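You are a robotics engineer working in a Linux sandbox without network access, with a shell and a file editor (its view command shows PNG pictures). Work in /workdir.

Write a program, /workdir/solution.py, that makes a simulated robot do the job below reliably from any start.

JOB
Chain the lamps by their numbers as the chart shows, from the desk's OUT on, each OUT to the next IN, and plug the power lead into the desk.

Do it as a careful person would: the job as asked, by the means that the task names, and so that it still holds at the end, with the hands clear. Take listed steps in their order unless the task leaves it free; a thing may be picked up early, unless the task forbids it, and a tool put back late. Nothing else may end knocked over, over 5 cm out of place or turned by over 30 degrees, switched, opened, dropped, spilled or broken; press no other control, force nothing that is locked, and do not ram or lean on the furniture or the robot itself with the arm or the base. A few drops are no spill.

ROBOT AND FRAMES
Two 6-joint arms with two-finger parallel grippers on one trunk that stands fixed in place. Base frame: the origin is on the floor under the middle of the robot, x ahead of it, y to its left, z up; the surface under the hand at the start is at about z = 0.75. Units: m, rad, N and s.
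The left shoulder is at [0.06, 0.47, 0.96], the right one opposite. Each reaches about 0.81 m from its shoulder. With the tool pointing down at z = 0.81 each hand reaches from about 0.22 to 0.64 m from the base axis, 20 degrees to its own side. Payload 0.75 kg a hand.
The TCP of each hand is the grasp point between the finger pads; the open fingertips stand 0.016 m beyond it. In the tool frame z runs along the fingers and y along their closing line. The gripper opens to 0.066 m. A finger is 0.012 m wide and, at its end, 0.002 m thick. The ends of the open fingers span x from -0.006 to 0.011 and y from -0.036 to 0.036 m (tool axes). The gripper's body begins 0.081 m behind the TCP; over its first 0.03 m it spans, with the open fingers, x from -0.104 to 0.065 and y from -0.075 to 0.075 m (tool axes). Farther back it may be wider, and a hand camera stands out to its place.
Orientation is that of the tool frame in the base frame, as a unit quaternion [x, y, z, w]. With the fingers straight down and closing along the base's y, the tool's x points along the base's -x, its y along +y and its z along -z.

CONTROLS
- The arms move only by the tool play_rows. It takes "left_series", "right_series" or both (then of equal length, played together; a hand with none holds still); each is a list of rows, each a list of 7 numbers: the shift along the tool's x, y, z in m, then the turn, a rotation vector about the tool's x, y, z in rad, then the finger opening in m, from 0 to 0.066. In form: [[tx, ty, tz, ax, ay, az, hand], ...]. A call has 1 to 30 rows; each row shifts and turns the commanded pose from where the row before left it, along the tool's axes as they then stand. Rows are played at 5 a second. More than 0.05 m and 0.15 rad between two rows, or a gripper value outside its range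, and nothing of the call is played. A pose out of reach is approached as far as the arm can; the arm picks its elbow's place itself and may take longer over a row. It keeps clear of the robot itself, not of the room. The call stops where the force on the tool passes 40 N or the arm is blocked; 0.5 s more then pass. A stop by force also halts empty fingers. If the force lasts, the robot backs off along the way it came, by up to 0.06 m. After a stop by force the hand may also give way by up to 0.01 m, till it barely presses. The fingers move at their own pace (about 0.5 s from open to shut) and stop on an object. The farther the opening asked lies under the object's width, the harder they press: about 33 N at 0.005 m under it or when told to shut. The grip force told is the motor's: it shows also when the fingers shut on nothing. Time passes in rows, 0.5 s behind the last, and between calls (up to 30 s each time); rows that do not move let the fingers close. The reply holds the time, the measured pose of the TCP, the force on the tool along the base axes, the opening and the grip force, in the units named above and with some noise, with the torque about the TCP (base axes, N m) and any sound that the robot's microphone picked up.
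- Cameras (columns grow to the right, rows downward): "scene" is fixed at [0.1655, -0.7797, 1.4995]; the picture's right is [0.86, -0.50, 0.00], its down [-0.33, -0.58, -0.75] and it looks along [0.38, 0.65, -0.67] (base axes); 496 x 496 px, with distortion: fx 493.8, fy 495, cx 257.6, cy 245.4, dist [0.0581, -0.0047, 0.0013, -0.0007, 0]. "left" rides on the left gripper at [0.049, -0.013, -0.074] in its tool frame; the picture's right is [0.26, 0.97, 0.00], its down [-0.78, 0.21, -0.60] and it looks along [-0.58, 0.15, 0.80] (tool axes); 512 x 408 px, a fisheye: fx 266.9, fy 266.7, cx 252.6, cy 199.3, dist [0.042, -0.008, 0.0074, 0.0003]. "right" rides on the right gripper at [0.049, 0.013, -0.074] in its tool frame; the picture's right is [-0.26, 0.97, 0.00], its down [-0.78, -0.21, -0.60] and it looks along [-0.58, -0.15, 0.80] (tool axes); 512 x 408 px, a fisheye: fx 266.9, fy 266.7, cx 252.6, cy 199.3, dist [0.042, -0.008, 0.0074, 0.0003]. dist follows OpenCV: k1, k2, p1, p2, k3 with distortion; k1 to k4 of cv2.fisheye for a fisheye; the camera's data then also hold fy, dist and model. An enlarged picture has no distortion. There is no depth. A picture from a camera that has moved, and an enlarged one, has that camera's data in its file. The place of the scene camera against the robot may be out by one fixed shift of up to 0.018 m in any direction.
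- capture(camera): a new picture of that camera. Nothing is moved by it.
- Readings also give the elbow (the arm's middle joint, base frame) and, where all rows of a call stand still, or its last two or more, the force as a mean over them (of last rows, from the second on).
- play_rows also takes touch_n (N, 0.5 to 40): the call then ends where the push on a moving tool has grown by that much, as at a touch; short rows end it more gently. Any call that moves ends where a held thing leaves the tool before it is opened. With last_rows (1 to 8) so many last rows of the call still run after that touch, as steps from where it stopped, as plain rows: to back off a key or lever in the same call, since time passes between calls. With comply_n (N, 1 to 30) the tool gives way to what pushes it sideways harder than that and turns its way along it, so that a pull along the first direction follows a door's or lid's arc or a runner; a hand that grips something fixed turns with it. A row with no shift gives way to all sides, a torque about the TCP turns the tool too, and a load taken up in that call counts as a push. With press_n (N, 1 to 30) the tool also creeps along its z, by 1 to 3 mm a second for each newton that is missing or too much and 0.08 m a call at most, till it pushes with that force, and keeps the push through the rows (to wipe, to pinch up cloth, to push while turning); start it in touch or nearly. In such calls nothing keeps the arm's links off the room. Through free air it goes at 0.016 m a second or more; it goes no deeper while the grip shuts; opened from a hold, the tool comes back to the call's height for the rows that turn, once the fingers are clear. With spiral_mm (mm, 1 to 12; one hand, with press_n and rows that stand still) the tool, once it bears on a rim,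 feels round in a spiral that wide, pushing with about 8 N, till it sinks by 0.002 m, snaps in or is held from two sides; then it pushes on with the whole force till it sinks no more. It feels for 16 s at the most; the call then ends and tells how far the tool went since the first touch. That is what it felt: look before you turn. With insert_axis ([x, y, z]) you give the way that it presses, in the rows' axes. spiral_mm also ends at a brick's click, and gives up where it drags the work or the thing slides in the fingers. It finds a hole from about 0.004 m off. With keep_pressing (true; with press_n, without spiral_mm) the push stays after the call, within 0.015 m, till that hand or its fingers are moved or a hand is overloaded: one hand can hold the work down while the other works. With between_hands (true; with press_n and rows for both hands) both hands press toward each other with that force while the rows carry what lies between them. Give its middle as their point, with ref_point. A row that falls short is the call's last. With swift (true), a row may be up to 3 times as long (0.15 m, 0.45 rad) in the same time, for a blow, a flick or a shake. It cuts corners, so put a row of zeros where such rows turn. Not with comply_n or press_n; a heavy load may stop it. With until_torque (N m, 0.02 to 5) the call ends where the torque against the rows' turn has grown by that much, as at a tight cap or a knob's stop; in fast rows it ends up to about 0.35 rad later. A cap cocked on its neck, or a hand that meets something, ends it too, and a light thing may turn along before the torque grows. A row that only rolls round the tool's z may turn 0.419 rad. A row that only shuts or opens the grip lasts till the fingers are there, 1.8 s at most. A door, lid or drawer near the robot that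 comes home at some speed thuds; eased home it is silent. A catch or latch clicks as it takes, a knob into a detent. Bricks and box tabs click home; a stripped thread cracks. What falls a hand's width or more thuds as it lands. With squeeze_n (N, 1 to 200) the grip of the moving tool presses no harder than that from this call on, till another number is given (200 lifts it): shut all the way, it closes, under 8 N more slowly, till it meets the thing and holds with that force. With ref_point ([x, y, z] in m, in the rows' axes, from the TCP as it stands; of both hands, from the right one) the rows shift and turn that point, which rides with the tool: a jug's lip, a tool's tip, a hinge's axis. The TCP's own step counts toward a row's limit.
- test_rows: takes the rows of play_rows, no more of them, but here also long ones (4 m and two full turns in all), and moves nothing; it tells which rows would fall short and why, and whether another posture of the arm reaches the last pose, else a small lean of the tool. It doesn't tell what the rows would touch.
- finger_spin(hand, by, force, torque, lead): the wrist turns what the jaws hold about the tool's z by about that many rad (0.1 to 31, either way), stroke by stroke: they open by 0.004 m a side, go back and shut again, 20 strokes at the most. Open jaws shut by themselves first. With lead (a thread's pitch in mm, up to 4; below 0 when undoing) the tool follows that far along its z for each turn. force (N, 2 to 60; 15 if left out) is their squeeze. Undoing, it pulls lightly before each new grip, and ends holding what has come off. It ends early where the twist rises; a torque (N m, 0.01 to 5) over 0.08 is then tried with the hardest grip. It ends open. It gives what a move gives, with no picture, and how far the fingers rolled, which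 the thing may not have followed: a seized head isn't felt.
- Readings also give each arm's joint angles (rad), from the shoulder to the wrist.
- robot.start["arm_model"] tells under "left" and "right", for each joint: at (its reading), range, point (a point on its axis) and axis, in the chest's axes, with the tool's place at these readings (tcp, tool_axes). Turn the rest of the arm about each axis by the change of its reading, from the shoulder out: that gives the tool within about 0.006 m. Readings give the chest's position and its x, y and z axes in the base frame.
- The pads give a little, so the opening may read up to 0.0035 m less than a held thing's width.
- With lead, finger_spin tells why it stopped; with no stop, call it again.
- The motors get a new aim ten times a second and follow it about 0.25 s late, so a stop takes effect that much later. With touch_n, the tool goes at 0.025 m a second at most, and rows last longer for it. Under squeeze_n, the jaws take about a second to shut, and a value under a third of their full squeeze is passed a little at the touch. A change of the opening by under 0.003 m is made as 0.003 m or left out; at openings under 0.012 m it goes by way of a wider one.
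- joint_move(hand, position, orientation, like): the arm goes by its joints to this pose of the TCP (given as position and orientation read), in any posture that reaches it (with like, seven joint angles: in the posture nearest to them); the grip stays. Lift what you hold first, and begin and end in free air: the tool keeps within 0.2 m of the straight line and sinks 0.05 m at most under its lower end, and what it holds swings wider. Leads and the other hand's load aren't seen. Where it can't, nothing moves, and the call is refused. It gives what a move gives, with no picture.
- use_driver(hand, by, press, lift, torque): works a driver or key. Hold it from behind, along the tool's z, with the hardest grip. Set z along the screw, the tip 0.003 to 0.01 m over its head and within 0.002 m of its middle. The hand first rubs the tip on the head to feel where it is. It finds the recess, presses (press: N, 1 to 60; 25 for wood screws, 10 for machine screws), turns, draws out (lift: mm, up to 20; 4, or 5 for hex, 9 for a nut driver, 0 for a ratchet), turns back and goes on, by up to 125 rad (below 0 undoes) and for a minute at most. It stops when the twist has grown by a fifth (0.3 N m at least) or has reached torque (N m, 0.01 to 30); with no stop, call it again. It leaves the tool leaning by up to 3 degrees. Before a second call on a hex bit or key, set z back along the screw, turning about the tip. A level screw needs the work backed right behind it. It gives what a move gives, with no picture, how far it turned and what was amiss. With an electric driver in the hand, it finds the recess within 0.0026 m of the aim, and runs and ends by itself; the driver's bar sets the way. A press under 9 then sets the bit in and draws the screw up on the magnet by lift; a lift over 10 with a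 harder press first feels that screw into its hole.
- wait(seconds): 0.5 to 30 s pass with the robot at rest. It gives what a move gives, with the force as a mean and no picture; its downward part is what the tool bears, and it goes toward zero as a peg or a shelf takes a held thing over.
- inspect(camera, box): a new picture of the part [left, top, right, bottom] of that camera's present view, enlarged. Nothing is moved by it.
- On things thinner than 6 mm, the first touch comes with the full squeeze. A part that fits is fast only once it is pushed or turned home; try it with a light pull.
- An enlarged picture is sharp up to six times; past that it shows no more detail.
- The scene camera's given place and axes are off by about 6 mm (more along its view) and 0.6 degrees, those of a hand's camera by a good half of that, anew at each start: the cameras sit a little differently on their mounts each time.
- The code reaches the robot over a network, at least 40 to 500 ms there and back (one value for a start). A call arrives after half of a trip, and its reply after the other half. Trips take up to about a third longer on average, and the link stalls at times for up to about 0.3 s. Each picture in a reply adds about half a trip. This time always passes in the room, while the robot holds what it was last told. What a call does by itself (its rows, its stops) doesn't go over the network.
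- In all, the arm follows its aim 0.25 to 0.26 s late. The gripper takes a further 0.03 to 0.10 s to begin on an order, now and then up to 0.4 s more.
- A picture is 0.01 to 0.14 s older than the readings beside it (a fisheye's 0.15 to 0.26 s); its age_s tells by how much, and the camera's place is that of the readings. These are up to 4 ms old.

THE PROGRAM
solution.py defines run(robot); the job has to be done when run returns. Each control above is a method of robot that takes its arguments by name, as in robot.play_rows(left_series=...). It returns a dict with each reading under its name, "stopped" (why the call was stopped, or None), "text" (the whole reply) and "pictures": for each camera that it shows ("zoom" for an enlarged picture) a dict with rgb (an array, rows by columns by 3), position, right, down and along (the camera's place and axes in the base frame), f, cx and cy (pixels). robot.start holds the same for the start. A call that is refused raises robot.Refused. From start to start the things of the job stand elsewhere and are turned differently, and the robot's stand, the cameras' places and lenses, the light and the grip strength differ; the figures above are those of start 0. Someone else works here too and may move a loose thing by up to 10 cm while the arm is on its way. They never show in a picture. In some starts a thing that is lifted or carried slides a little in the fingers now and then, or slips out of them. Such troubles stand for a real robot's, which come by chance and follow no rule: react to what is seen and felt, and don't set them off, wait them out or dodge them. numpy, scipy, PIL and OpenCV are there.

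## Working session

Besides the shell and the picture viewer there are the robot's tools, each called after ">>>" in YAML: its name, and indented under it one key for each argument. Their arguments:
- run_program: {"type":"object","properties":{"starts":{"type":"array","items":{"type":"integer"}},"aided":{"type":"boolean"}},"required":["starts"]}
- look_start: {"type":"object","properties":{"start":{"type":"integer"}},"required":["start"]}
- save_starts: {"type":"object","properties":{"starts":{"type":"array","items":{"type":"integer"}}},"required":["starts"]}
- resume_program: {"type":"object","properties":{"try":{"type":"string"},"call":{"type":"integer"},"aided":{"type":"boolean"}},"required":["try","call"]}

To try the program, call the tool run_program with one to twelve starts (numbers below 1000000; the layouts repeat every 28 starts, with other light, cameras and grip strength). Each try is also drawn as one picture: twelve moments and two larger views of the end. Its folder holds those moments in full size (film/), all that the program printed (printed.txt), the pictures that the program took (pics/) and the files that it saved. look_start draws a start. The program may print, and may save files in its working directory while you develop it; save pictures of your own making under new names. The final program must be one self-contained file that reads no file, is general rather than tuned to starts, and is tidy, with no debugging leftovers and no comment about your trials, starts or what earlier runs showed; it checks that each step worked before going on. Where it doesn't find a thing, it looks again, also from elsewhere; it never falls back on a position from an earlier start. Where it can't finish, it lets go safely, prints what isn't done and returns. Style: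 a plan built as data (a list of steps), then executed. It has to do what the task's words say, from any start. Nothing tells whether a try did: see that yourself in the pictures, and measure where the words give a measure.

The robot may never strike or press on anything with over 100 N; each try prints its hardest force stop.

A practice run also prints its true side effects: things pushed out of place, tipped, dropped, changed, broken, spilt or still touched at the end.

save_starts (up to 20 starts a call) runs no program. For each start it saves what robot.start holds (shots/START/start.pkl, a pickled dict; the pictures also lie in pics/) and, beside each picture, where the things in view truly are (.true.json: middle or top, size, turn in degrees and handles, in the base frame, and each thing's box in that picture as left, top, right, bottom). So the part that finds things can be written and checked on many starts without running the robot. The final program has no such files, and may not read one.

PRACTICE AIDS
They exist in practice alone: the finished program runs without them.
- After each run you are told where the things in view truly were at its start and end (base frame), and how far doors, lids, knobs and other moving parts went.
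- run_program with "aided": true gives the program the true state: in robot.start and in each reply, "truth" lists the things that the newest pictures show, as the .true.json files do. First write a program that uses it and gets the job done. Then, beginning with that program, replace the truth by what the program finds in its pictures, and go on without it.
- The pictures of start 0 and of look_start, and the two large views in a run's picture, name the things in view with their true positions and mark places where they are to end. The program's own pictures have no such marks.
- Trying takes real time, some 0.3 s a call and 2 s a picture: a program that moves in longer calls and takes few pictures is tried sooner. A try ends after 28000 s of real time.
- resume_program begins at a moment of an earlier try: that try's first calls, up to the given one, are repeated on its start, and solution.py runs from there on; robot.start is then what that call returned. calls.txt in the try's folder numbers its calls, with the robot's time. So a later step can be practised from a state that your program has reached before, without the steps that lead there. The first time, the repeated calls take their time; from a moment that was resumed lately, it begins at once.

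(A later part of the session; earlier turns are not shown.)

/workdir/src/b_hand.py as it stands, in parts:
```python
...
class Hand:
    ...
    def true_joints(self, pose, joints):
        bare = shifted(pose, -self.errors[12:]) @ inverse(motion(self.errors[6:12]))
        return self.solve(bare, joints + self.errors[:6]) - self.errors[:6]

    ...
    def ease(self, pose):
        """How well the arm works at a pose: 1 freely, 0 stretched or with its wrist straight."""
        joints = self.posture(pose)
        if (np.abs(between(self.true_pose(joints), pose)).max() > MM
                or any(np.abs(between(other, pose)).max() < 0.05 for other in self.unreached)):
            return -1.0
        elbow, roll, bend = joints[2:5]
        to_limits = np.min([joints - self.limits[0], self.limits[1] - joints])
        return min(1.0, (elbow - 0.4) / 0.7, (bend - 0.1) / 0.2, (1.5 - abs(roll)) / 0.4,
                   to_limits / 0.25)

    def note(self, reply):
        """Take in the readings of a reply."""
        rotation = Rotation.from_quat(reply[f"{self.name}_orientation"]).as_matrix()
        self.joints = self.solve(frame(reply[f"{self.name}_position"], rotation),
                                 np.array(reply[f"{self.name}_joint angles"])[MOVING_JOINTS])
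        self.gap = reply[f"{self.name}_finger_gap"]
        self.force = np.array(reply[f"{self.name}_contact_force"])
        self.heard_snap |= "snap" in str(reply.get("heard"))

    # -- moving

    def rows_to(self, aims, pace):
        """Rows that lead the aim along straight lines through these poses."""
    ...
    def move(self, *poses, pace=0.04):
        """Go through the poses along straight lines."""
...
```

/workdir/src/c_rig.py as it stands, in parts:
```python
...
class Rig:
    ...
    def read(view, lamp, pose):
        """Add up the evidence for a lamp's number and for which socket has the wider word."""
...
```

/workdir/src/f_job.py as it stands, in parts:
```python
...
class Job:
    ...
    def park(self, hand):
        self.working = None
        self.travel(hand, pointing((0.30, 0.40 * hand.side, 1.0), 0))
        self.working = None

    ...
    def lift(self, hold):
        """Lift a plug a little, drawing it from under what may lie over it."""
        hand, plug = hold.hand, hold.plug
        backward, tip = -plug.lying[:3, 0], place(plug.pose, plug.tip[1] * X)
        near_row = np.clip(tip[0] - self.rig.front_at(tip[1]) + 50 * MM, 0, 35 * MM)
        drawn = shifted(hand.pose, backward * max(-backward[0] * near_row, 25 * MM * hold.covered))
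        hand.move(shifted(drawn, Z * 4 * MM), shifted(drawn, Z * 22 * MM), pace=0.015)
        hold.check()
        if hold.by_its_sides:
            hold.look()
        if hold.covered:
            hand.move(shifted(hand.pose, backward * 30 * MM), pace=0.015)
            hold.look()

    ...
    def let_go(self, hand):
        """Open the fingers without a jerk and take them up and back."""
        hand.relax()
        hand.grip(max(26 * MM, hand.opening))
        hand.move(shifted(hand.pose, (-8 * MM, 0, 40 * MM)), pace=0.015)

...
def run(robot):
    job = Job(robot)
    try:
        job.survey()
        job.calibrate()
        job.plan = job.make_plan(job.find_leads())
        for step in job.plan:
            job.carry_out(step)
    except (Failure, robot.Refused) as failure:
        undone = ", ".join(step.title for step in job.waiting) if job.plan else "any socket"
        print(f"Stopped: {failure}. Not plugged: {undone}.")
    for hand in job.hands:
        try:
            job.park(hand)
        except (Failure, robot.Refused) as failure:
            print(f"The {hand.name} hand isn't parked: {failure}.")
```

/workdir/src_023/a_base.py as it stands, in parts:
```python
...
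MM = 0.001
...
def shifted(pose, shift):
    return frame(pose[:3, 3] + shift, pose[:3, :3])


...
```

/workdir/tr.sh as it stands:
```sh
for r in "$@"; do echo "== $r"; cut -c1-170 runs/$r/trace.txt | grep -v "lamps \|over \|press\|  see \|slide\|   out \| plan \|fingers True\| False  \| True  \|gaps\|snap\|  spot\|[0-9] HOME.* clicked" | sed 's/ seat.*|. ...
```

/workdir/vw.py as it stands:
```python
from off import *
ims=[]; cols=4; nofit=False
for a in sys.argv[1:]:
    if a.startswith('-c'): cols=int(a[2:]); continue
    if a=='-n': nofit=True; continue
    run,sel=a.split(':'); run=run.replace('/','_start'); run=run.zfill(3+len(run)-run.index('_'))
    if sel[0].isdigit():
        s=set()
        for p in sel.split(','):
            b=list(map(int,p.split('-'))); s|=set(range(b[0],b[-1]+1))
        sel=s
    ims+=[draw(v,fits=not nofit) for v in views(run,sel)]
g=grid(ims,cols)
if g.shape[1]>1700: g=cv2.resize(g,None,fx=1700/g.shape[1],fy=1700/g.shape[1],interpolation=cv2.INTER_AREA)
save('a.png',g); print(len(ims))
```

>>> run_program:
  starts: [33,61,89,34,35,36,37,38,39,40,41,42]

```text
start 33: the program ran to its end; ended at 636 s after 536 calls; force stops 0; side effects: none; picture: runs/026_start33/film.png
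truly, at the start (base frame, m): yellow lead middle [0.249, -0.049, 0.758]; yellow plug middle [0.241, 0.065, 0.758], turned -12.0 degrees; yellow plug middle [0.336, 0.026, 0.758], turned -33.0 degrees; red lead middle [0.251, -0.03, 0.753]; red plug middle [0.348, -0.079, 0.757], turned -127.0 degrees; red plug middle [0.324, -0.1, 0.757], turned -119.0 degrees; white lead middle [0.285, -0.134, 0.753]; white plug middle [0.391, -0.149, 0.757], turned -113.0 degrees; white plug middle [0.369, -0.2, 0.757], turned -113.0 degrees; blue lead middle [0.246, -0.264, 0.753]; blue plug middle [0.351, -0.284, 0.757], turned -116.0 degrees; blue plug middle [0.327, -0.335, 0.757], turned -116.0 degrees; orange lead middle [0.275, -0.387, 0.753]; orange plug middle [0.382, -0.387, 0.757], turned -105.0 degrees; orange plug middle [0.367, -0.441, 0.757], turned -105.0 degrees; power lead middle [0.345, 0.272, 0.755]
truly, at the end (base frame, m): yellow lead middle [0.344, 0.069, 0.762]; yellow plug middle [0.446, 0.107, 0.774], turned -90.0 degrees; yellow plug middle [0.446, 0.028, 0.774], turned -90.0 degrees; red lead middle [0.355, -0.126, 0.764]; red plug middle [0.446, -0.029, 0.774], turned -89.0 degrees; red plug middle [0.446, -0.228, 0.774], turned -93.0 degrees; white lead middle [0.353, -0.194, 0.762]; white plug middle [0.446, -0.101, 0.774], turned -90.0 degrees; white plug middle [0.446, -0.284, 0.774], turned -90.0 degrees; blue lead middle [0.354, -0.256, 0.765]; blue plug middle [0.446, -0.157, 0.774], turned -88.0 degrees; blue plug middle [0.446, -0.356, 0.774], turned -90.0 degrees; orange lead middle [0.344, -0.448, 0.762]; orange plug middle [0.446, -0.412, 0.774], turned -90.0 degrees; orange plug middle [0.446, -0.485, 0.774], turned -90.0 degrees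; power lead middle [0.366, 0.23, 0.759]

start 61: the program ran to its end; ended at 630 s after 545 calls; force stops 0; side effects: none; picture: runs/026_start61/film.png
truly, at the start (base frame, m): yellow lead middle [0.249, -0.049, 0.758]; yellow plug middle [0.241, 0.065, 0.758], turned -12.0 degrees; yellow plug middle [0.336, 0.026, 0.758], turned -33.0 degrees; red lead middle [0.251, -0.03, 0.753]; red plug middle [0.348, -0.079, 0.757], turned -127.0 degrees; red plug middle [0.324, -0.1, 0.757], turned -119.0 degrees; white lead middle [0.285, -0.134, 0.753]; white plug middle [0.391, -0.149, 0.757], turned -113.0 degrees; white plug middle [0.369, -0.2, 0.757], turned -113.0 degrees; blue lead middle [0.246, -0.264, 0.753]; blue plug middle [0.351, -0.284, 0.757], turned -116.0 degrees; blue plug middle [0.327, -0.335, 0.757], turned -116.0 degrees; orange lead middle [0.275, -0.387, 0.753]; orange plug middle [0.382, -0.387, 0.757], turned -105.0 degrees; orange plug middle [0.367, -0.441, 0.757], turned -105.0 degrees; power lead middle [0.345, 0.272, 0.755]
truly, at the end (base frame, m): yellow lead middle [0.344, 0.069, 0.762]; yellow plug middle [0.446, 0.107, 0.774], turned -90.0 degrees; yellow plug middle [0.446, 0.028, 0.774], turned -90.0 degrees; red lead middle [0.355, -0.127, 0.764]; red plug middle [0.446, -0.029, 0.774], turned -89.0 degrees; red plug middle [0.446, -0.228, 0.774], turned -91.0 degrees; white lead middle [0.353, -0.194, 0.762]; white plug middle [0.446, -0.101, 0.774], turned -90.0 degrees; white plug middle [0.446, -0.284, 0.774], turned -91.0 degrees; blue lead middle [0.355, -0.255, 0.765]; blue plug middle [0.446, -0.157, 0.774], turned -90.0 degrees; blue plug middle [0.446, -0.356, 0.774], turned -91.0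 degrees; orange lead middle [0.344, -0.449, 0.762]; orange plug middle [0.446, -0.413, 0.774], turned -89.0 degrees; orange plug middle [0.446, -0.485, 0.773], turned -90.0 degrees; power lead middle [0.366, 0.23, 0.76]

start 89: the program ran to its end; ended at 628 s after 515 calls; force stops 0; side effects: none; picture: runs/026_start89/film.png
truly, at the start (base frame, m): yellow lead middle [0.249, -0.049, 0.758]; yellow plug middle [0.241, 0.065, 0.758], turned -12.0 degrees; yellow plug middle [0.336, 0.026, 0.758], turned -33.0 degrees; red lead middle [0.251, -0.03, 0.753]; red plug middle [0.348, -0.079, 0.757], turned -127.0 degrees; red plug middle [0.324, -0.1, 0.757], turned -119.0 degrees; white lead middle [0.285, -0.134, 0.753]; white plug middle [0.391, -0.149, 0.757], turned -113.0 degrees; white plug middle [0.369, -0.2, 0.757], turned -113.0 degrees; blue lead middle [0.246, -0.264, 0.753]; blue plug middle [0.351, -0.284, 0.757], turned -116.0 degrees; blue plug middle [0.327, -0.335, 0.757], turned -116.0 degrees; orange lead middle [0.275, -0.387, 0.753]; orange plug middle [0.382, -0.387, 0.757], turned -105.0 degrees; orange plug middle [0.367, -0.441, 0.757], turned -105.0 degrees; power lead middle [0.345, 0.272, 0.755]
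truly, at the end (base frame, m): yellow lead middle [0.344, 0.069, 0.762]; yellow plug middle [0.446, 0.107, 0.774], turned -90.0 degrees; yellow plug middle [0.446, 0.028, 0.774], turned -90.0 degrees; red lead middle [0.355, -0.127, 0.764]; red plug middle [0.446, -0.029, 0.774], turned -90.0 degrees; red plug middle [0.446, -0.228, 0.774], turned -91.0 degrees; white lead middle [0.353, -0.193, 0.762]; white plug middle [0.446, -0.101, 0.774], turned -90.0 degrees; white plug middle [0.446, -0.284, 0.774], turned -92.0 degrees; blue lead middle [0.354, -0.255, 0.765]; blue plug middle [0.446, -0.157, 0.774], turned -89.0 degrees; blue plug middle [0.445, -0.356, 0.774], turned -91.0 degrees; orange lead middle [0.343, -0.448, 0.762]; orange plug middle [0.445, -0.412, 0.774], turned -90.0 degrees; orange plug middle [0.446, -0.485, 0.774], turned -90.0 degrees; power lead middle [0.366, 0.231, 0.76]

start 34: the program ran to its end; ended at 959 s after 588 calls; force stops 0; side effects: none; picture: runs/026_start34/film.png
truly, at the start (base frame, m): yellow lead middle [0.296, 0.314, 0.753]; yellow plug middle [0.401, 0.29, 0.757], turned -118.0 degrees; yellow plug middle [0.374, 0.241, 0.757], turned -118.0 degrees; red lead middle [0.34, 0.175, 0.753]; red plug middle [0.443, 0.208, 0.757], turned -88.0 degrees; red plug middle [0.445, 0.152, 0.757], turned -88.0 degrees; white lead middle [0.257, -0.022, 0.753]; white plug middle [0.363, -0.012, 0.757], turned -100.0 degrees; white plug middle [0.354, -0.067, 0.757], turned -100.0 degrees; blue lead middle [0.342, -0.196, 0.753]; blue plug middle [0.448, -0.177, 0.757], turned -95.0 degrees; blue plug middle [0.443, -0.233, 0.757], turned -95.0 degrees; orange lead middle [0.269, -0.346,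 0.753]; orange plug middle [0.334, -0.262, 0.757], turned -53.0 degrees; orange plug middle [0.368, -0.307, 0.757], turned -53.0 degrees; power lead middle [0.4, 0.397, 0.755]
truly, at the end (base frame, m): yellow lead middle [0.394, 0.219, 0.762]; yellow plug middle [0.496, 0.256, 0.774], turned -91.0 degrees; yellow plug middle [0.496, 0.178, 0.774], turned -90.0 degrees; red lead middle [0.456, 0.011, 0.767]; red plug middle [0.496, 0.121, 0.774], turned -87.0 degrees; red plug middle [0.496, -0.078, 0.774], turned 89.0 degrees; white lead middle [0.403, -0.043, 0.762]; white plug middle [0.496, 0.05, 0.774], turned -90.0 degrees; white plug middle [0.496, -0.134, 0.774], turned -91.0 degrees; blue lead middle [0.405, -0.105, 0.764]; blue plug middle [0.496, -0.007, 0.774], turned -90.0 degrees; blue plug middle [0.496, -0.206, 0.774], turned -93.0 degrees; orange lead middle [0.394, -0.298, 0.763]; orange plug middle [0.496, -0.262, 0.774], turned -90.0 degrees; orange plug middle [0.496, -0.335, 0.774], turned -90.0 degrees; power lead middle [0.416, 0.384, 0.759]

start 35: the program ran to its end; ended at 676 s after 533 calls; force stops 0; side effects: none; picture: runs/026_start35/film.png
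truly, at the start (base frame, m): yellow lead middle [0.36, 0.245, 0.753]; yellow plug middle [0.465, 0.269, 0.757], turned -92.0 degrees; yellow plug middle [0.463, 0.213, 0.757], turned -92.0 degrees; red lead middle [0.401, 0.123, 0.753]; red plug middle [0.501, 0.162, 0.757], turned -84.0 degrees; red plug middle [0.507, 0.106, 0.757], turned -84.0 degrees; white lead middle [0.39, -0.028, 0.753]; white plug middle [0.484, 0.022, 0.757], turned -77.0 degrees; white plug middle [0.497, -0.033, 0.757], turned -77.0 degrees; blue lead middle [0.362, -0.196, 0.753]; blue plug middle [0.463, -0.158, 0.757], turned -85.0 degrees; blue plug middle [0.468, -0.214, 0.757], turned -85.0 degrees; orange lead middle [0.403, -0.233, 0.754]; orange plug middle [0.502, -0.275, 0.757], turned -128.0 degrees; orange plug middle [0.467, -0.319, 0.757], turned -128.0 degrees; power lead middle [0.438, 0.413, 0.755]
truly, at the end (base frame, m): yellow lead middle [0.443, 0.218, 0.761]; yellow plug middle [0.545, 0.256, 0.774], turned -90.0 degrees; yellow plug middle [0.546, 0.178, 0.774], turned -90.0 degrees; red lead middle [0.454, 0.021, 0.762]; red plug middle [0.545, 0.121, 0.774], turned -87.0 degrees; red plug middle [0.546, -0.077, 0.774], turned -92.0 degrees; white lead middle [0.453, -0.042, 0.761]; white plug middle [0.546, 0.05, 0.774], turned -89.0 degrees; white plug middle [0.546, -0.133, 0.774], turned -91.0 degrees; blue lead middle [0.456, -0.113, 0.764]; blue plug middle [0.546, -0.206, 0.774], turned -91.0 degrees; orange lead middle [0.466, -0.254, 0.767]; orange plug middle [0.546, -0.262, 0.774], turned -90.0 degrees; orange plug middle [0.546, -0.333, 0.774], turned -91.0 degrees; power lead middle [0.466, 0.379, 0.759]; black plug middle [0.545, 0.327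, 0.774], turned -91.0 degrees

start 36: the program ran to its end; ended at 722 s after 537 calls; force stops 0; side effects: none; picture: runs/026_start36/film.png
truly, at the start (base frame, m): yellow lead middle [0.35, 0.067, 0.753]; yellow plug middle [0.444, 0.119, 0.757], turned -76.0 degrees; yellow plug middle [0.457, 0.064, 0.757], turned -76.0 degrees; red lead middle [0.393, -0.066, 0.753]; red plug middle [0.467, 0.012, 0.757], turned -59.0 degrees; red plug middle [0.496, -0.036, 0.757], turned -59.0 degrees; white lead middle [0.4, -0.162, 0.753]; white plug middle [0.492, -0.107, 0.757], turned -74.0 degrees; white plug middle [0.507, -0.161, 0.757], turned -74.0 degrees; blue lead middle [0.389, -0.312, 0.753]; blue plug middle [0.481, -0.257, 0.757], turned -74.0 degrees; blue plug middle [0.496, -0.311, 0.757], turned -74.0 degrees; orange lead middle [0.314, -0.443, 0.753]; orange plug middle [0.397, -0.376, 0.757], turned -67.0 degrees; orange plug middle [0.42, -0.428, 0.757], turned -67.0 degrees; power lead middle [0.441, 0.296, 0.755]
truly, at the end (base frame, m): yellow lead middle [0.444, 0.12, 0.762]; yellow plug middle [0.546, 0.16, 0.774], turned -89.0 degrees; yellow plug middle [0.546, 0.078, 0.774], turned -90.0 degrees; red lead middle [0.455, -0.077, 0.764]; red plug middle [0.546, 0.022, 0.774], turned -89.0 degrees; red plug middle [0.546, -0.178, 0.774], turned -91.0 degrees; white lead middle [0.453, -0.143, 0.762]; white plug middle [0.546, -0.051, 0.774], turned -89.0 degrees; white plug middle [0.546, -0.234, 0.774], turned -92.0 degrees; blue lead middle [0.455, -0.205, 0.765]; blue plug middle [0.546, -0.107, 0.774], turned -90.0 degrees; blue plug middle [0.546, -0.306, 0.774], turned -91.0 degrees; orange lead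 middle [0.444, -0.399, 0.763]; orange plug middle [0.546, -0.362, 0.774], turned -90.0 degrees; orange plug middle [0.546, -0.434, 0.774], turned -88.0 degrees; power lead middle [0.466, 0.288, 0.759]

start 37: the program ran to its end; ended at 737 s after 636 calls; force stops 0; side effects: none; picture: runs/026_start37/film.png
truly, at the start (base frame, m): yellow lead middle [0.343, 0.064, 0.754]; yellow plug middle [0.423, 0.132, 0.757], turned -65.0 degrees; yellow plug middle [0.45, 0.083, 0.758], turned -67.0 degrees; red lead middle [0.402, 0.011, 0.754]; red plug middle [0.498, -0.027, 0.757], turned -129.0 degrees; red plug middle [0.471, -0.077, 0.757], turned -130.0 degrees; white lead middle [0.346, -0.112, 0.753]; white plug middle [0.452, -0.127, 0.757], turned -113.0 degrees; white plug middle [0.43, -0.179, 0.757], turned -113.0 degrees; blue lead middle [0.32, -0.301, 0.753]; blue plug middle [0.419, -0.262, 0.757], turned -83.0 degrees; blue plug middle [0.426, -0.317, 0.757], turned -83.0 degrees; orange lead middle [0.365, -0.486, 0.753]; orange plug middle [0.462, -0.443, 0.757], turned -81.0 degrees; orange plug middle [0.471, -0.498, 0.757], turned -81.0 degrees; power lead middle [0.438, 0.258, 0.755]
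truly, at the end (base frame, m): yellow lead middle [0.462, 0.027, 0.764]; yellow plug middle [0.546, 0.106, 0.774], turned -89.0 degrees; yellow plug middle [0.546, 0.028, 0.774], turned -89.0 degrees; red lead middle [0.459, -0.114, 0.764]; red plug middle [0.546, -0.028, 0.774], turned -90.0 degrees; red plug middle [0.546, -0.227, 0.774], turned -93.0 degrees; white lead middle [0.451, -0.196, 0.762]; white plug middle [0.546, -0.103, 0.774], turned -86.0 degrees; white plug middle [0.546, -0.283, 0.774], turned -93.0 degrees; blue lead middle [0.454, -0.255, 0.765]; blue plug middle [0.547, -0.158, 0.774], turned -90.0 degrees; blue plug middle [0.546, -0.355, 0.774], turned -93.0 degrees; orange lead middle [0.444, -0.453, 0.762]; orange plug middle [0.546, -0.412, 0.774], turned -90.0 degrees; orange plug middle [0.546, -0.496, 0.774], turned -92.0 degrees; power lead middle [0.466, 0.229, 0.759]
lamp 1's OUT: the right arm didn't arrive (out of reach)
lamp 1's OUT: the right arm didn't arrive (out of reach)

start 38: the program ran to its end; ended at 745 s after 600 calls; force stops 0; side effects: none; picture: runs/026_start38/film.png
truly, at the start (base frame, m): yellow lead middle [0.376, 0.297, 0.753]; yellow plug middle [0.48, 0.274, 0.757], turned -118.0 degrees; yellow plug middle [0.455, 0.224, 0.757], turned -118.0 degrees; red lead middle [0.382, 0.083, 0.753]; red plug middle [0.464, 0.152, 0.757], turned -65.0 degrees; red plug middle [0.488, 0.102, 0.757], turned -65.0 degrees; white lead middle [0.366, -0.053, 0.753]; white plug middle [0.471, -0.029, 0.757], turned -92.0 degrees; white plug middle [0.469, -0.085, 0.757], turned -92.0 degrees; blue lead middle [0.268, -0.153, 0.75]; blue plug middle [0.366, -0.11, 0.757], turned -81.0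 degrees; blue plug middle [0.375, -0.165, 0.757], turned -81.0 degrees; orange lead middle [0.338, -0.322, 0.753]; orange plug middle [0.436, -0.279, 0.757], turned -81.0 degrees; orange plug middle [0.444, -0.334, 0.757], turned -81.0 degrees; power lead middle [0.437, 0.417, 0.755]
truly, at the end (base frame, m): yellow lead middle [0.444, 0.218, 0.762]; yellow plug middle [0.546, 0.255, 0.774], turned -90.0 degrees; yellow plug middle [0.546, 0.178, 0.774], turned -90.0 degrees; red lead middle [0.456, 0.022, 0.762]; red plug middle [0.546, 0.122, 0.774], turned -88.0 degrees; red plug middle [0.546, -0.078, 0.774], turned -91.0 degrees; white lead middle [0.453, -0.043, 0.763]; white plug middle [0.546, 0.051, 0.774], turned -89.0 degrees; white plug middle [0.546, -0.134, 0.774], turned -90.0 degrees; blue lead middle [0.456, -0.105, 0.764]; blue plug middle [0.546, -0.006, 0.774], turned -90.0 degrees; blue plug middle [0.546, -0.206, 0.774], turned -90.0 degrees; orange lead middle [0.444, -0.302, 0.762]; orange plug middle [0.546, -0.263, 0.774], turned -90.0 degrees; orange plug middle [0.546, -0.342, 0.774], turned -90.0 degrees; power lead middle [0.466, 0.379, 0.759]
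lamp 2's OUT: the white plug has turned in the fingers

start 39: the program ran to its end; ended at 558 s after 465 calls; force stops 0; side effects: none; picture: runs/026_start39/film.png
truly, at the start (base frame, m): yellow lead middle [0.328, 0.166, 0.753]; yellow plug middle [0.433, 0.143, 0.757], turned -118.0 degrees; yellow plug middle [0.407, 0.094, 0.757], turned -118.0 degrees; red lead middle [0.293, 0.003, 0.753]; red plug middle [0.4, 0.014, 0.757], turned -100.0 degrees; red plug middle [0.39, -0.042, 0.757], turned -100.0 degrees; white lead middle [0.277, -0.206, 0.753]; white plug middle [0.364, -0.143, 0.757], turned -69.0 degrees; white plug middle [0.384, -0.196, 0.757], turned -69.0 degrees; blue lead middle [0.347, -0.296, 0.753]; blue plug middle [0.454, -0.296, 0.757], turned -105.0 degrees; blue plug middle [0.44, -0.35, 0.757], turned -105.0 degrees; orange lead middle [0.261, -0.359, 0.753]; orange plug middle [0.366, -0.38, 0.757], turned -117.0 degrees; orange plug middle [0.341, -0.43, 0.757], turned -117.0 degrees; power lead middle [0.394, 0.263, 0.756]
truly, at the end (base frame, m): yellow lead middle [0.394, 0.067, 0.762]; yellow plug middle [0.496, 0.106, 0.774], turned -90.0 degrees; yellow plug middle [0.496, 0.028, 0.774], turned -90.0 degrees; red lead middle [0.405, -0.128, 0.762]; red plug middle [0.496, -0.029, 0.774], turned -89.0 degrees; red plug middle [0.496, -0.228, 0.774], turned -91.0 degrees; white lead middle [0.403, -0.193, 0.763]; white plug middle [0.496, -0.101, 0.774], turned -89.0 degrees; white plug middle [0.496, -0.284, 0.774], turned -91.0 degrees; blue lead middle [0.405, -0.256, 0.764]; blue plug middle [0.496, -0.157, 0.774], turned -89.0 degrees; blue plug middle [0.496, -0.356, 0.774], turned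 -90.0 degrees; orange lead middle [0.394, -0.448, 0.763]; orange plug middle [0.496, -0.412, 0.774], turned -90.0 degrees; orange plug middle [0.496, -0.484, 0.774], turned -90.0 degrees; power lead middle [0.418, 0.246, 0.76]

start 40: the program ran to its end; ended at 613 s after 524 calls; force stops 0; side effects: none; picture: runs/026_start40/film.png
truly, at the start (base frame, m): yellow lead middle [0.373, 0.215, 0.753]; yellow plug middle [0.48, 0.207, 0.757], turned -109.0 degrees; yellow plug middle [0.461, 0.154, 0.757], turned -109.0 degrees; red lead middle [0.313, 0.12, 0.753]; red plug middle [0.42, 0.106, 0.757], turned -113.0 degrees; red plug middle [0.398, 0.054, 0.757], turned -113.0 degrees; white lead middle [0.357, -0.154, 0.755]; white plug middle [0.427, -0.083, 0.757], turned -64.0 degrees; white plug middle [0.474, -0.139, 0.757], turned -74.0 degrees; blue lead middle [0.314, -0.165, 0.753]; blue plug middle [0.415, -0.203, 0.758], turned -125.0 degrees; blue plug middle [0.382, -0.248, 0.757], turned -125.0 degrees; orange lead middle [0.363, -0.306, 0.753]; orange plug middle [0.468, -0.287, 0.757], turned -95.0 degrees; orange plug middle [0.464, -0.343, 0.757], turned -95.0 degrees; power lead middle [0.446, 0.354, 0.755]
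truly, at the end (base frame, m): yellow lead middle [0.444, 0.171, 0.762]; yellow plug middle [0.546, 0.209, 0.774], turned -90.0 degrees; yellow plug middle [0.546, 0.129, 0.774], turned -90.0 degrees; red lead middle [0.455, -0.027, 0.762]; red plug middle [0.546, 0.072, 0.774], turned -89.0 degrees; red plug middle [0.545, -0.129, 0.774], turned -93.0 degrees; white lead middle [0.453, -0.094, 0.764]; white plug middle [0.546, 0.0, 0.774], turned -89.0 degrees; white plug middle [0.546, -0.186, 0.774], turned -90.0 degrees; blue lead middle [0.455, -0.153, 0.763]; blue plug middle [0.546, -0.056, 0.774], turned -90.0 degrees; blue plug middle [0.546, -0.255, 0.774], turned -93.0 degrees; orange lead middle [0.444, -0.355, 0.762]; orange plug middle [0.546, -0.312, 0.774], turned -90.0 degrees; orange plug middle [0.546, -0.401, 0.774], turned -90.0 degrees; power lead middle [0.466, 0.33, 0.759]

start 41: the program ran to its end; ended at 683 s after 498 calls; force stops 0; side effects: none; picture: runs/026_start41/film.png
truly, at the start (base frame, m): yellow lead middle [0.355, 0.189, 0.753]; yellow plug middle [0.461, 0.176, 0.757], turned -112.0 degrees; yellow plug middle [0.44, 0.124, 0.757], turned -112.0 degrees; red lead middle [0.363, 0.013, 0.753]; red plug middle [0.469, -0.004, 0.757], turned -114.0 degrees; red plug middle [0.446, -0.055, 0.757], turned -114.0 degrees; white lead middle [0.41, -0.173, 0.753]; white plug middle [0.513, -0.146, 0.757], turned -91.0 degrees; white plug middle [0.513, -0.202, 0.757], turned -91.0 degrees; blue lead middle [0.305, -0.314, 0.754]; blue plug middle [0.389, -0.244, 0.757], turned -68.0 degrees; blue plug middle [0.406, -0.29, 0.758], turned -57.0 degrees; orange lead middle [0.36, -0.381, 0.756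]; orange plug middle [0.462, -0.398, 0.757], turned -116.0 degrees; orange plug middle [0.445, -0.452, 0.757], turned -117.0 degrees; power lead middle [0.436, 0.294, 0.755]
truly, at the end (base frame, m): yellow lead middle [0.444, 0.117, 0.762]; yellow plug middle [0.546, 0.155, 0.774], turned -90.0 degrees; yellow plug middle [0.546, 0.078, 0.774], turned -90.0 degrees; red lead middle [0.455, -0.076, 0.764]; red plug middle [0.546, 0.022, 0.774], turned -89.0 degrees; red plug middle [0.546, -0.177, 0.774], turned -93.0 degrees; white lead middle [0.453, -0.144, 0.761]; white plug middle [0.546, -0.051, 0.774], turned -90.0 degrees; white plug middle [0.546, -0.234, 0.774], turned -91.0 degrees; blue lead middle [0.456, -0.214, 0.764]; blue plug middle [0.546, -0.107, 0.774], turned -89.0 degrees; blue plug middle [0.546, -0.306, 0.774], turned -91.0 degrees; orange lead middle [0.466, -0.356, 0.768]; orange plug middle [0.546, -0.362, 0.774], turned -91.0 degrees; orange plug middle [0.546, -0.439, 0.774], turned -91.0 degrees; power lead middle [0.466, 0.286, 0.759]

start 42: the program ran to its end; ended at 613 s after 491 calls; force stops 0; side effects: none; picture: runs/026_start42/film.png
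truly, at the start (base frame, m): yellow lead middle [0.337, 0.176, 0.753]; yellow plug middle [0.441, 0.203, 0.757], turned -90.0 degrees; yellow plug middle [0.44, 0.147, 0.757], turned -90.0 degrees; red lead middle [0.337, 0.049, 0.755]; red plug middle [0.428, 0.088, 0.757], turned -69.0 degrees; red plug middle [0.448, 0.036, 0.757], turned -69.0 degrees; white lead middle [0.278, -0.002, 0.753]; white plug middle [0.383, 0.018, 0.757], turned -94.0 degrees; white plug middle [0.379, -0.038, 0.757], turned -94.0 degrees; blue lead middle [0.31, -0.207, 0.753]; blue plug middle [0.4, -0.149, 0.757], turned -70.0 degrees; blue plug middle [0.419, -0.202, 0.757], turned -75.0 degrees; orange lead middle [0.281, -0.279, 0.755]; orange plug middle [0.385, -0.274, 0.758], turned -104.0 degrees; orange plug middle [0.378, -0.33, 0.757], turned -103.0 degrees; power lead middle [0.394, 0.417, 0.755]
truly, at the end (base frame, m): yellow lead middle [0.394, 0.218, 0.762]; yellow plug middle [0.496, 0.255, 0.774], turned -90.0 degrees; yellow plug middle [0.496, 0.178, 0.774], turned -90.0 degrees; red lead middle [0.407, 0.03, 0.762]; red plug middle [0.496, 0.122, 0.774], turned -88.0 degrees; red plug middle [0.496, -0.078, 0.774], turned -91.0 degrees; white lead middle [0.402, -0.042, 0.763]; white plug middle [0.496, 0.05, 0.774], turned -89.0 degrees; white plug middle [0.496, -0.134, 0.774], turned -92.0 degrees; blue lead middle [0.405, -0.105, 0.765]; blue plug middle [0.496, -0.007, 0.774], turned -90.0 degrees; blue plug middle [0.496, -0.206, 0.774], turned -91.0 degrees; orange lead middle [0.394, -0.298, 0.763]; orange plug middle [0.496, -0.262, 0.774], turned -90.0 degrees; orange plug middle [0.496, -0.334, 0.774], turned -90.0 degrees; power lead middle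 [0.416, 0.377, 0.759]
```

```bash
cd /workdir; cat > tr2.sh <<'EOF'
sh tr.sh "$@" | grep -v "pick \(left\|right\) tilt [0-9]* skew [-0-9]* along -17 \(SNUG \)\?\(CROSSED \)\?[a-z]*([-0-9,]*\(0.[89][0-9]\|1.00\)) gap 1[56]\.[0-9]$" | grep -v "SLID.*True\|slid search" | cut -c1-220
EOF
sh tr2.sh $(ls runs | grep ^026); for r in runs/026*; do echo $r $(grep -c "HOME.*clicked" $r/trace.txt) $(grep -c "NO CLICK\|NOT HOME" $r/trace.txt) $(grep "   out " $r/trace.txt | awk '{print $4}' | sort -n | tail -2); done
```

```text
== 026_start33
 71 91 STAGING yel(243,75,78,0.75) for [455.4 109.3]
 86 111 put down 265.1 94.6 h71.7
 171 214 IN THE WAY lamp 1's OUT whi(378,-202,-22,0.88) of lamp 2's OUT by 30
 186 234 put down 356.8 -225.7 h-37.5
== 026_start34
 76 131 IN THE WAY the desk's OUT red(448,206,0,0.88) of lamp 1's OUT by 30
 91 156 put down 434.1 106.2 h-41.5
 213 348 STAGING red(452,154,51,0.57) for [502.1 -77.7]
 229 381 put down 350.0 -73.7 h-101.0
 242 406 pick right tilt 18 skew 0 along -17 red(382,-53,-67,0.65) gap 21.2
 248 416 put down 411.6 -81.7 h-62.1
 330 546 STAGING whi(378,-3,59,0.72) for [501.4 49.7]
 346 576 put down 364.4 78.5 h75.4
== 026_start35
 69 89 IN THE WAY the desk's OUT red(497,163,3,0.83) of lamp 1's OUT by 11
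 84 108 put down 487.6 140.4 h-7.2
 146 183 IN THE WAY lamp 1's OUT whi(493,-29,13,0.88) of lamp 2's OUT by 41
 161 202 put down 472.6 -109.9 h-27.2
 212 267 STAGING red(505,107,18,0.79) for [541.6 -73.6]
 227 293 put down 347.2 -112.9 h-102.0
== 026_start36
 133 188 IN THE WAY lamp 1's OUT whi(509,-163,15,0.88) of lamp 2's OUT by 16
 148 210 put down 489.8 -221.5 h-13.4
 232 325 IN THE WAY lamp 2's OUT blu(482,-260,15,0.97) of lamp 3's OUT by 6
 247 347 put down 483.2 -282.8 h4.8
 328 454 pick right tilt 22 skew 0 along -17 CROSSED blu(460,-281,4,0.79) gap 16.0
== 026_start37
 122 144 IN THE WAY lamp 1's OUT whi(438,-180,-23,0.88) of lamp 2's OUT by 14
 137 162 put down 427.4 -203.5 h-34.8
 139 164 STAGING red(505,-31,-43,0.89) for [557.5 -26.9]
 155 192 put down 349.0 -125.6 h-109.9
 168 212 !! None None ['right hand out of reach, approached as far as the arm can: row 2 (row 2: joint 2 at its end (1 is at the shoulder); short by 0.004 m and 0.0 
 168 212 pick right tilt 35 skew 22 along -17 CROSSED red(353,-118,-111,1.00) gap 15.9 the right arm didn't arrive (out of reach)
 171 216 >>> lamp 1's OUT: the right arm didn't arrive (out of reach)
 188 241 !! None None ['right hand out of reach, approached as far as the arm can: row 2 (row 2: joint 2 at its end (1 is at the shoulder); short by 0.009 m and 0.0 
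 188 241 pick right tilt 30 skew 0 along -24 SNUG CROSSED red(350,-114,-110,1.00) gap 15.9 the right arm didn't arrive (out of reach)
 191 245 >>> lamp 1's OUT: the right arm didn't arrive (out of reach)
== 026_start38
 54 69 IN THE WAY the desk's OUT red(470,155,25,0.90) of lamp 1's OUT by 8
 69 88 put down 470.9 133.2 h15.7
 139 168 IN THE WAY lamp 1's OUT whi(477,-85,-1,0.86) of lamp 2's OUT by 17
 154 186 put down 476.4 -120.0 h-16.5
 196 240 STAGING red(511,98,12,0.90) for [552.8 -79. ]
 211 267 put down 353.0 -110.5 h-100.9
 264 337 >>> lamp 2's OUT: the white plug has turned in the fingers
 324 408 STAGING whi(479,-24,23,0.85) for [554.3 49.4]
 340 437 put down 321.5 125.0 h102.0
== 026_start39
 189 234 IN THE WAY lamp 2's OUT blu(460,-296,-14,0.93) of lamp 3's OUT by 14
 204 254 put down 439.4 -320.4 h-29.0
== 026_start40
 137 159 IN THE WAY lamp 1's OUT whi(480,-136,16,0.85) of lamp 2's OUT by 19
 152 177 put down 481.1 -170.3 h0.9
 189 225 STAGING red(419,-6,-61,0.87) for [ 549.8 -128.4]
 204 245 put down 383.7 -68.5 h-81.6
 319 386 pick right tilt 35 skew 0 along -17 SNUG blu(423,-180,-80,0.78) gap 16.0
== 026_start41
== 026_start42
 131 166 IN THE WAY lamp 1's OUT whi(386,-39,-3,0.82) of lamp 2's OUT by 6
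 147 190 put down 376.2 -50.8 h-9.3
== 026_start61
 83 106 STAGING yel(243,76,78,0.74) for [454.5 109.4]
 98 126 put down 264.9 96.2 h71.8
 165 208 IN THE WAY lamp 1's OUT whi(378,-200,-22,0.88) of lamp 2's OUT by 30
 180 226 put down 355.8 -235.1 h-41.6
== 026_start89
 71 92 STAGING yel(242,76,78,0.72) for [453.6 109.1]
 87 116 put down 275.5 85.1 h66.2
 152 201 IN THE WAY lamp 1's OUT whi(377,-201,-23,0.85) of lamp 2's OUT by 30
 167 220 put down 354.9 -235.9 h-42.0
runs/026_start33 22 0 0.6 0.7
runs/026_start34 22 0 0.7 1.2
runs/026_start35 22 0 2.0 3.3
runs/026_start36 22 0 0.7 0.8
runs/026_start37 22 0 6.4 6.5
runs/026_start38 22 0 1.7 2.1
runs/026_start39 22 0 0.9 1.0
runs/026_start40 22 0 1.0 1.2
runs/026_start41 22 0 1.0 2.0
runs/026_start42 22 0 1.2 1.4
runs/026_start61 22 0 1.3 1.3
runs/026_start89 22 0 1.1 1.1
```

```bash
cd /workdir && awk '$1>=137 && $1<=215' runs/026_start37/trace.txt | cut -c1-220; grep -B3 -A8 "   out [3-9]" runs/026_start37/trace.txt | cut -c1-200;  awk '$1>=245 && $1<=280' runs/026_start38/trace.txt | cut -c1-220; python3 vw.py 26/37:139-206 26/38:250-275 -c6
```

```text
 137   162 put down  427.4 -203.5  757.6 |   0.0   0.0 -34.8
 139   164    over red(478,-80,-40,0.90) red(505,-31,-43,0.89)
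 139   164    over whi(460,-128,-22,0.86)
 139   164    over red(478,-80,-40,0.90) red(505,-31,-43,0.89)
 139   164 STAGING red(505,-31,-43,0.89) for [557.5 -26.9]
 139   164    spot  349.0 -125.6  757.6 |  -0.0  -0.0 -109.9 ease 0.65
 149   182 pick left tilt 26 skew 0 along -17  red(501,-21,-43,0.96) gap 15.7 seat    2.2    0.2    1.7 |  -0.6  -1.2  -0.2
 155   192 put down  349.0 -125.6  757.6 |  -0.0  -0.0 -109.9
 158   199    over red(474,-75,-30,0.93)
 158   199    over whi(460,-128,-22,0.89)
 158   199    over red(474,-75,-30,0.93)
 160   201    over red(474,-75,-30,0.92) red(349,-119,-111,0.83)
 168   212    !! None None ['right hand out of reach, approached as far as the arm can: row 2 (row 2: joint 2 at its end (1 is at the shoulder); short by 0.004 m and 0.0 rad)']
 168   212 pick right tilt 35 skew 22 along -17  CROSSED red(353,-118,-111,1.00) gap 15.9 the right arm didn't arrive (out of reach)
 171   216 >>> lamp 1's OUT: the right arm didn't arrive (out of reach)
 178   226    over red(470,-76,-34,0.93)
 178   226    over whi(460,-128,-32,0.83)
 178   226    over red(470,-76,-34,0.93)
 180   229    over red(471,-75,-34,0.92) red(346,-115,-111,0.86)
 188   241    !! None None ['right hand out of reach, approached as far as the arm can: row 2 (row 2: joint 2 at its end (1 is at the shoulder); short by 0.009 m and 0.0 rad)']
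 188   241 pick right tilt 30 skew 0 along -24 SNUG CROSSED red(350,-114,-110,1.00) gap 15.9 the right arm didn't arrive (out of reach)
 191   245 >>> lamp 1's OUT: the right arm didn't arrive (out of reach)
 198   256    over red(470,-75,-34,0.93) red(348,-110,-113,0.45)
 198   256    over whi(463,-129,-32,0.83)
 198   256    over red(470,-75,-34,0.93) red(348,-110,-113,0.45)
 200   258    over red(470,-76,-34,0.94) red(345,-116,-112,0.81)
 209   270 pick right tilt 35 skew 0 along -17  red(349,-117,-111,1.00) gap 15.7 seat    1.9   -0.4   -1.8 |   0.5   1.7   0.2
 212   277   see True kin [-34.   -0.5  -6.2] vis [-33.   -1.1  -6.1] seat   -0.1   -0.2    0.1 |   0.3  -0.0  -0.7 q 0.79
 316   391   press 16 [5.2 1.8 2. ] F [-27.9  -3.5   8.8] lag [ 27.1 -22.5  11.6] 
 317   392   press 19 [5.5 1.8 2. ] F [-27.8  -3.1   7.4] lag [ 30.2 -26.   13.8] 
 318   393   press 22 [5.9 1.9 1.9] F [-34.5  -3.9   8. ] lag [ 33.7 -30.   16.1] 
 323   398    out 6.4   -6.6    0.5    1.0 |   0.6  -1.3  -0.5
 325   399    out 6.4   -6.4    0.5    0.9 |   0.4  -2.0  -0.6
 327   401    out 6.5   -7.2    0.4    1.4 |   0.1   2.4  -0.6
 335   409   see True kin [6.1 0.7 2.2] vis [3.9 0.8 1.1] seat    0.4   -0.4   -0.7 |  -0.1   1.7  -0.6 q 0.95
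 336   411   press 12 [5.1 1.6 1.3] F [-20.9  -3.5   2.6] lag [ 19.9 -16.5   9.2] 
 337   412   press 14 [5.8 1.4 1.2] F [-22.7  -2.8   4.4] lag [ 22.8 -18.   10.9] 
 338   413    !! None snap []
 338   413   press 16 [9.7 1.2 1.1] F [-24.   -4.    1.9] lag [ 21.9 -20.5  12.5] 
 341   416 HOME lamp 2's OUT clicked unit  558.2 -254.2  750.0 |   0.0   0.0   0.0
 346   422   slide 2   -0.5   -1.8    1.3 |   0.0   0.7  -0.4 [ 527.4 -130.7  792.3] F [-9.  -5.4  2.8]
 347   423   slide 5    3.1   -1.6    2.6 |   0.3   1.0  -0.8 [ 527.6 -130.5  789.6] F [-13.7  -7.8   1.3]
 247   314    out 0.2   -1.1    0.0    1.2 |   1.1   2.4  -0.1
 247   314 HOME lamp 2's IN clicked unit  554.0 -106.3  750.0 |   0.0   0.0   0.0
 249   317    over whi(477,-116,-14,0.88) whi(478,-30,-2,0.86)
 249   317    over blu(382,-164,8,0.99) blu(381,-110,8,0.53)
 249   317    over ora(447,-278,8,0.59)
 249   317    over whi(477,-116,-14,0.88) whi(478,-30,-2,0.86)
 258   328 pick right tilt 18 skew 0 along -17  whi(477,-116,-13,0.96) gap 15.8 seat    0.3   -0.2    0.1 |  -0.2  -0.8  -0.2
 261   332   see True kin [-32.5   0.4  -0.3] vis [-35.1   0.6   3.3] seat   -2.7    0.1    1.0 |  -2.3 -11.2  -0.5 q 0.81
 264   337 >>> lamp 2's OUT: the white plug has turned in the fingers
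 271   345    over whi(479,-111,-5,0.88) whi(479,-26,14,0.86)
 271   345    over blu(382,-164,8,1.00) blu(383,-110,7,0.51)
 271   345    over ora(444,-278,8,0.87)
 271   345    over whi(479,-111,-5,0.88) whi(479,-26,14,0.86)
 280   356 pick right tilt 18 skew 0 along -17  whi(479,-110,-5,1.00) gap 16.0 seat    0.7   -0.2    0.4 |  -1.3  -0.7   0.0
25
```

View /workdir/v/a.png

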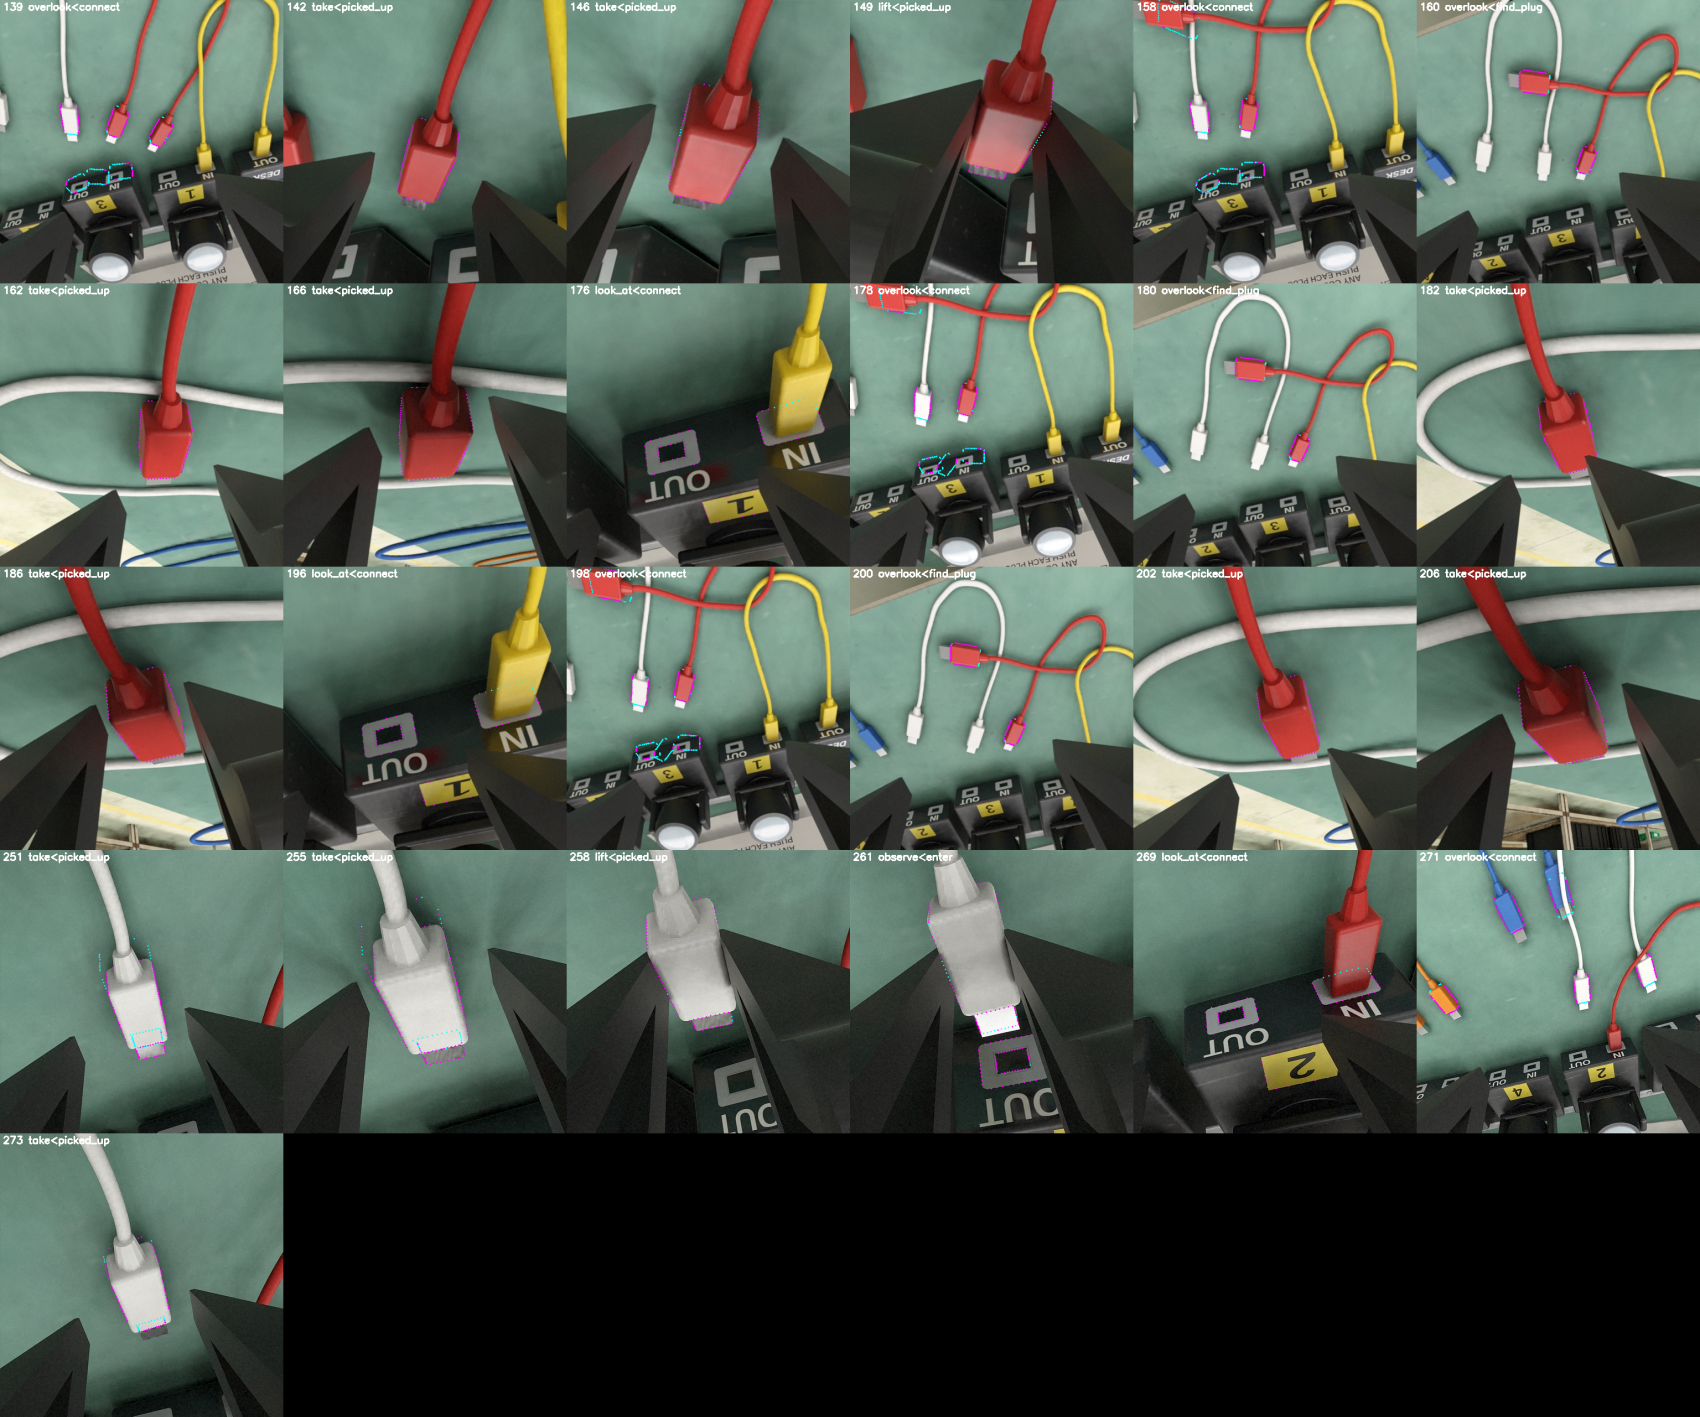

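```bash
cd /workdir && cp -r src src_026 && python3 - <<'EOF'
def sub(f,a,b,n=1):
    s=open(f).read(); assert s.count(a)>=1,(f,a); open(f,'w').write(s.replace(a,b,n))
sub('src/b_hand.py','''        to_limits = np.min([joints - self.limits[0], self.limits[1] - joints])
        return min(1.0, (elbow - 0.4) / 0.7, (bend - 0.1) / 0.2, (1.5 - abs(roll)) / 0.4,
                   to_limits / 0.25)
''','''        return min(1.0, (elbow - 0.4) / 0.7, (bend - 0.1) / 0.2, (1.5 - abs(roll)) / 0.4,
                   self.leeway(joints) / 0.25)

    def leeway(self, joints):
        """How far the nearest joint is from its end."""
        return np.min([joints - self.limits[0], self.limits[1] - joints])

    def drawn(self, way):
        """The tool's pose, shifted by as much of a way as the joints' ends allow."""
        for share in (1, 0.6, 0.3):
            pose = shifted(self.pose, way * share)
            if self.leeway(self.true_joints(pose, self.joints)) > 0.04:
                return pose
        return self.pose
''')
sub('src/f_job.py','''        drawn = shifted(hand.pose, backward * max(-backward[0] * near_row, 25 * MM * hold.covered))
''','''        drawn = hand.drawn(backward * max(-backward[0] * near_row, 25 * MM * hold.covered))
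''')
sub('src/f_job.py','''hand.move(shifted(hand.pose, backward * 30 * MM), pace=0.015)''','''hand.move(hand.drawn(backward * 30 * MM), pace=0.015)''')
sub('src/f_job.py','''        try:
            job.park(hand)
''','''        try:
            if hand.opening == 0:
                job.let_go(hand)
            job.park(hand)
''')
EOF
grep -n '.\{101,\}' src/*.py
```

```text
src/a_base.py:88:    return np.array(list(product(*[np.arange(-half, half + step / 2, step) for half in halves]))) * MM
src/b_hand.py:208:        return shifted(self.chain(self.lead(goal, start) + torques / JOINT_STIFFNESS)[0], self.drift)
src/b_hand.py:216:        """Push along the x of a contact's frame, and partly sideways if the aim would lead too far."""
src/c_rig.py:67:        """How far plugs at these poses reach into the lane that this socket's plug and cord need."""
src/c_rig.py:142:    ERROR_SPREAD = np.r_[[1.5 * DEG] * 3, [3 * DEG] * 3, [3 * MM] * 3, [0.7 * DEG] * 3, [3 * MM] * 3]
src/c_rig.py:259:            pose = fit_outline(view, view.rgb[..., 0], pose, lambda _: label, spread, (5, 3, 2)).pose
src/c_rig.py:262:            rough = fit_outline(view, view.grey, rough, lambda _: edges[:-20], spread, (2, 1.5)).pose
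src/d_plugs.py:51:    masks[POWER] = (value < 0.36 * leeway ** 0.5) & (saturation < 0.3) & ~masks["bench"] | (value < 0.14)
src/d_plugs.py:170:        """Like refine; a white plug looks longer by its shiny tip, and is also tried farther back."""
src/d_plugs.py:207:        """How far the plug stands out of a socket, judged by its part that is clear of the plate."""
src/e_dock.py:2:# ---------------------------------------------------------------- holding a plug and pushing it home
src/e_dock.py:88:            plug.refine(view, HELD_SPREAD, (0.8, 0.5, 0.4), rough, with_tip=with_tip, any_change=True)
src/f_job.py:140:        raise Failure(f"{len(self.rig.lamps)} lamps and {'a' if self.rig.desk else 'no'} desk are seen")
src/f_job.py:194:        apart = [[np.sum((step.plug.middle - plug.middle) ** 2) for plug in plugs] for step in steps]
src/f_job.py:205:        places = [(x, y), step.plug.middle[:2], (x - 0.06, y + 0.07, 0.96), (x - 0.06, y - 0.07, 0.96)]
src/f_job.py:481:                standing_out.append((plug.standing_out(view, unit_pose @ frame(socket.centre)), plug))
```

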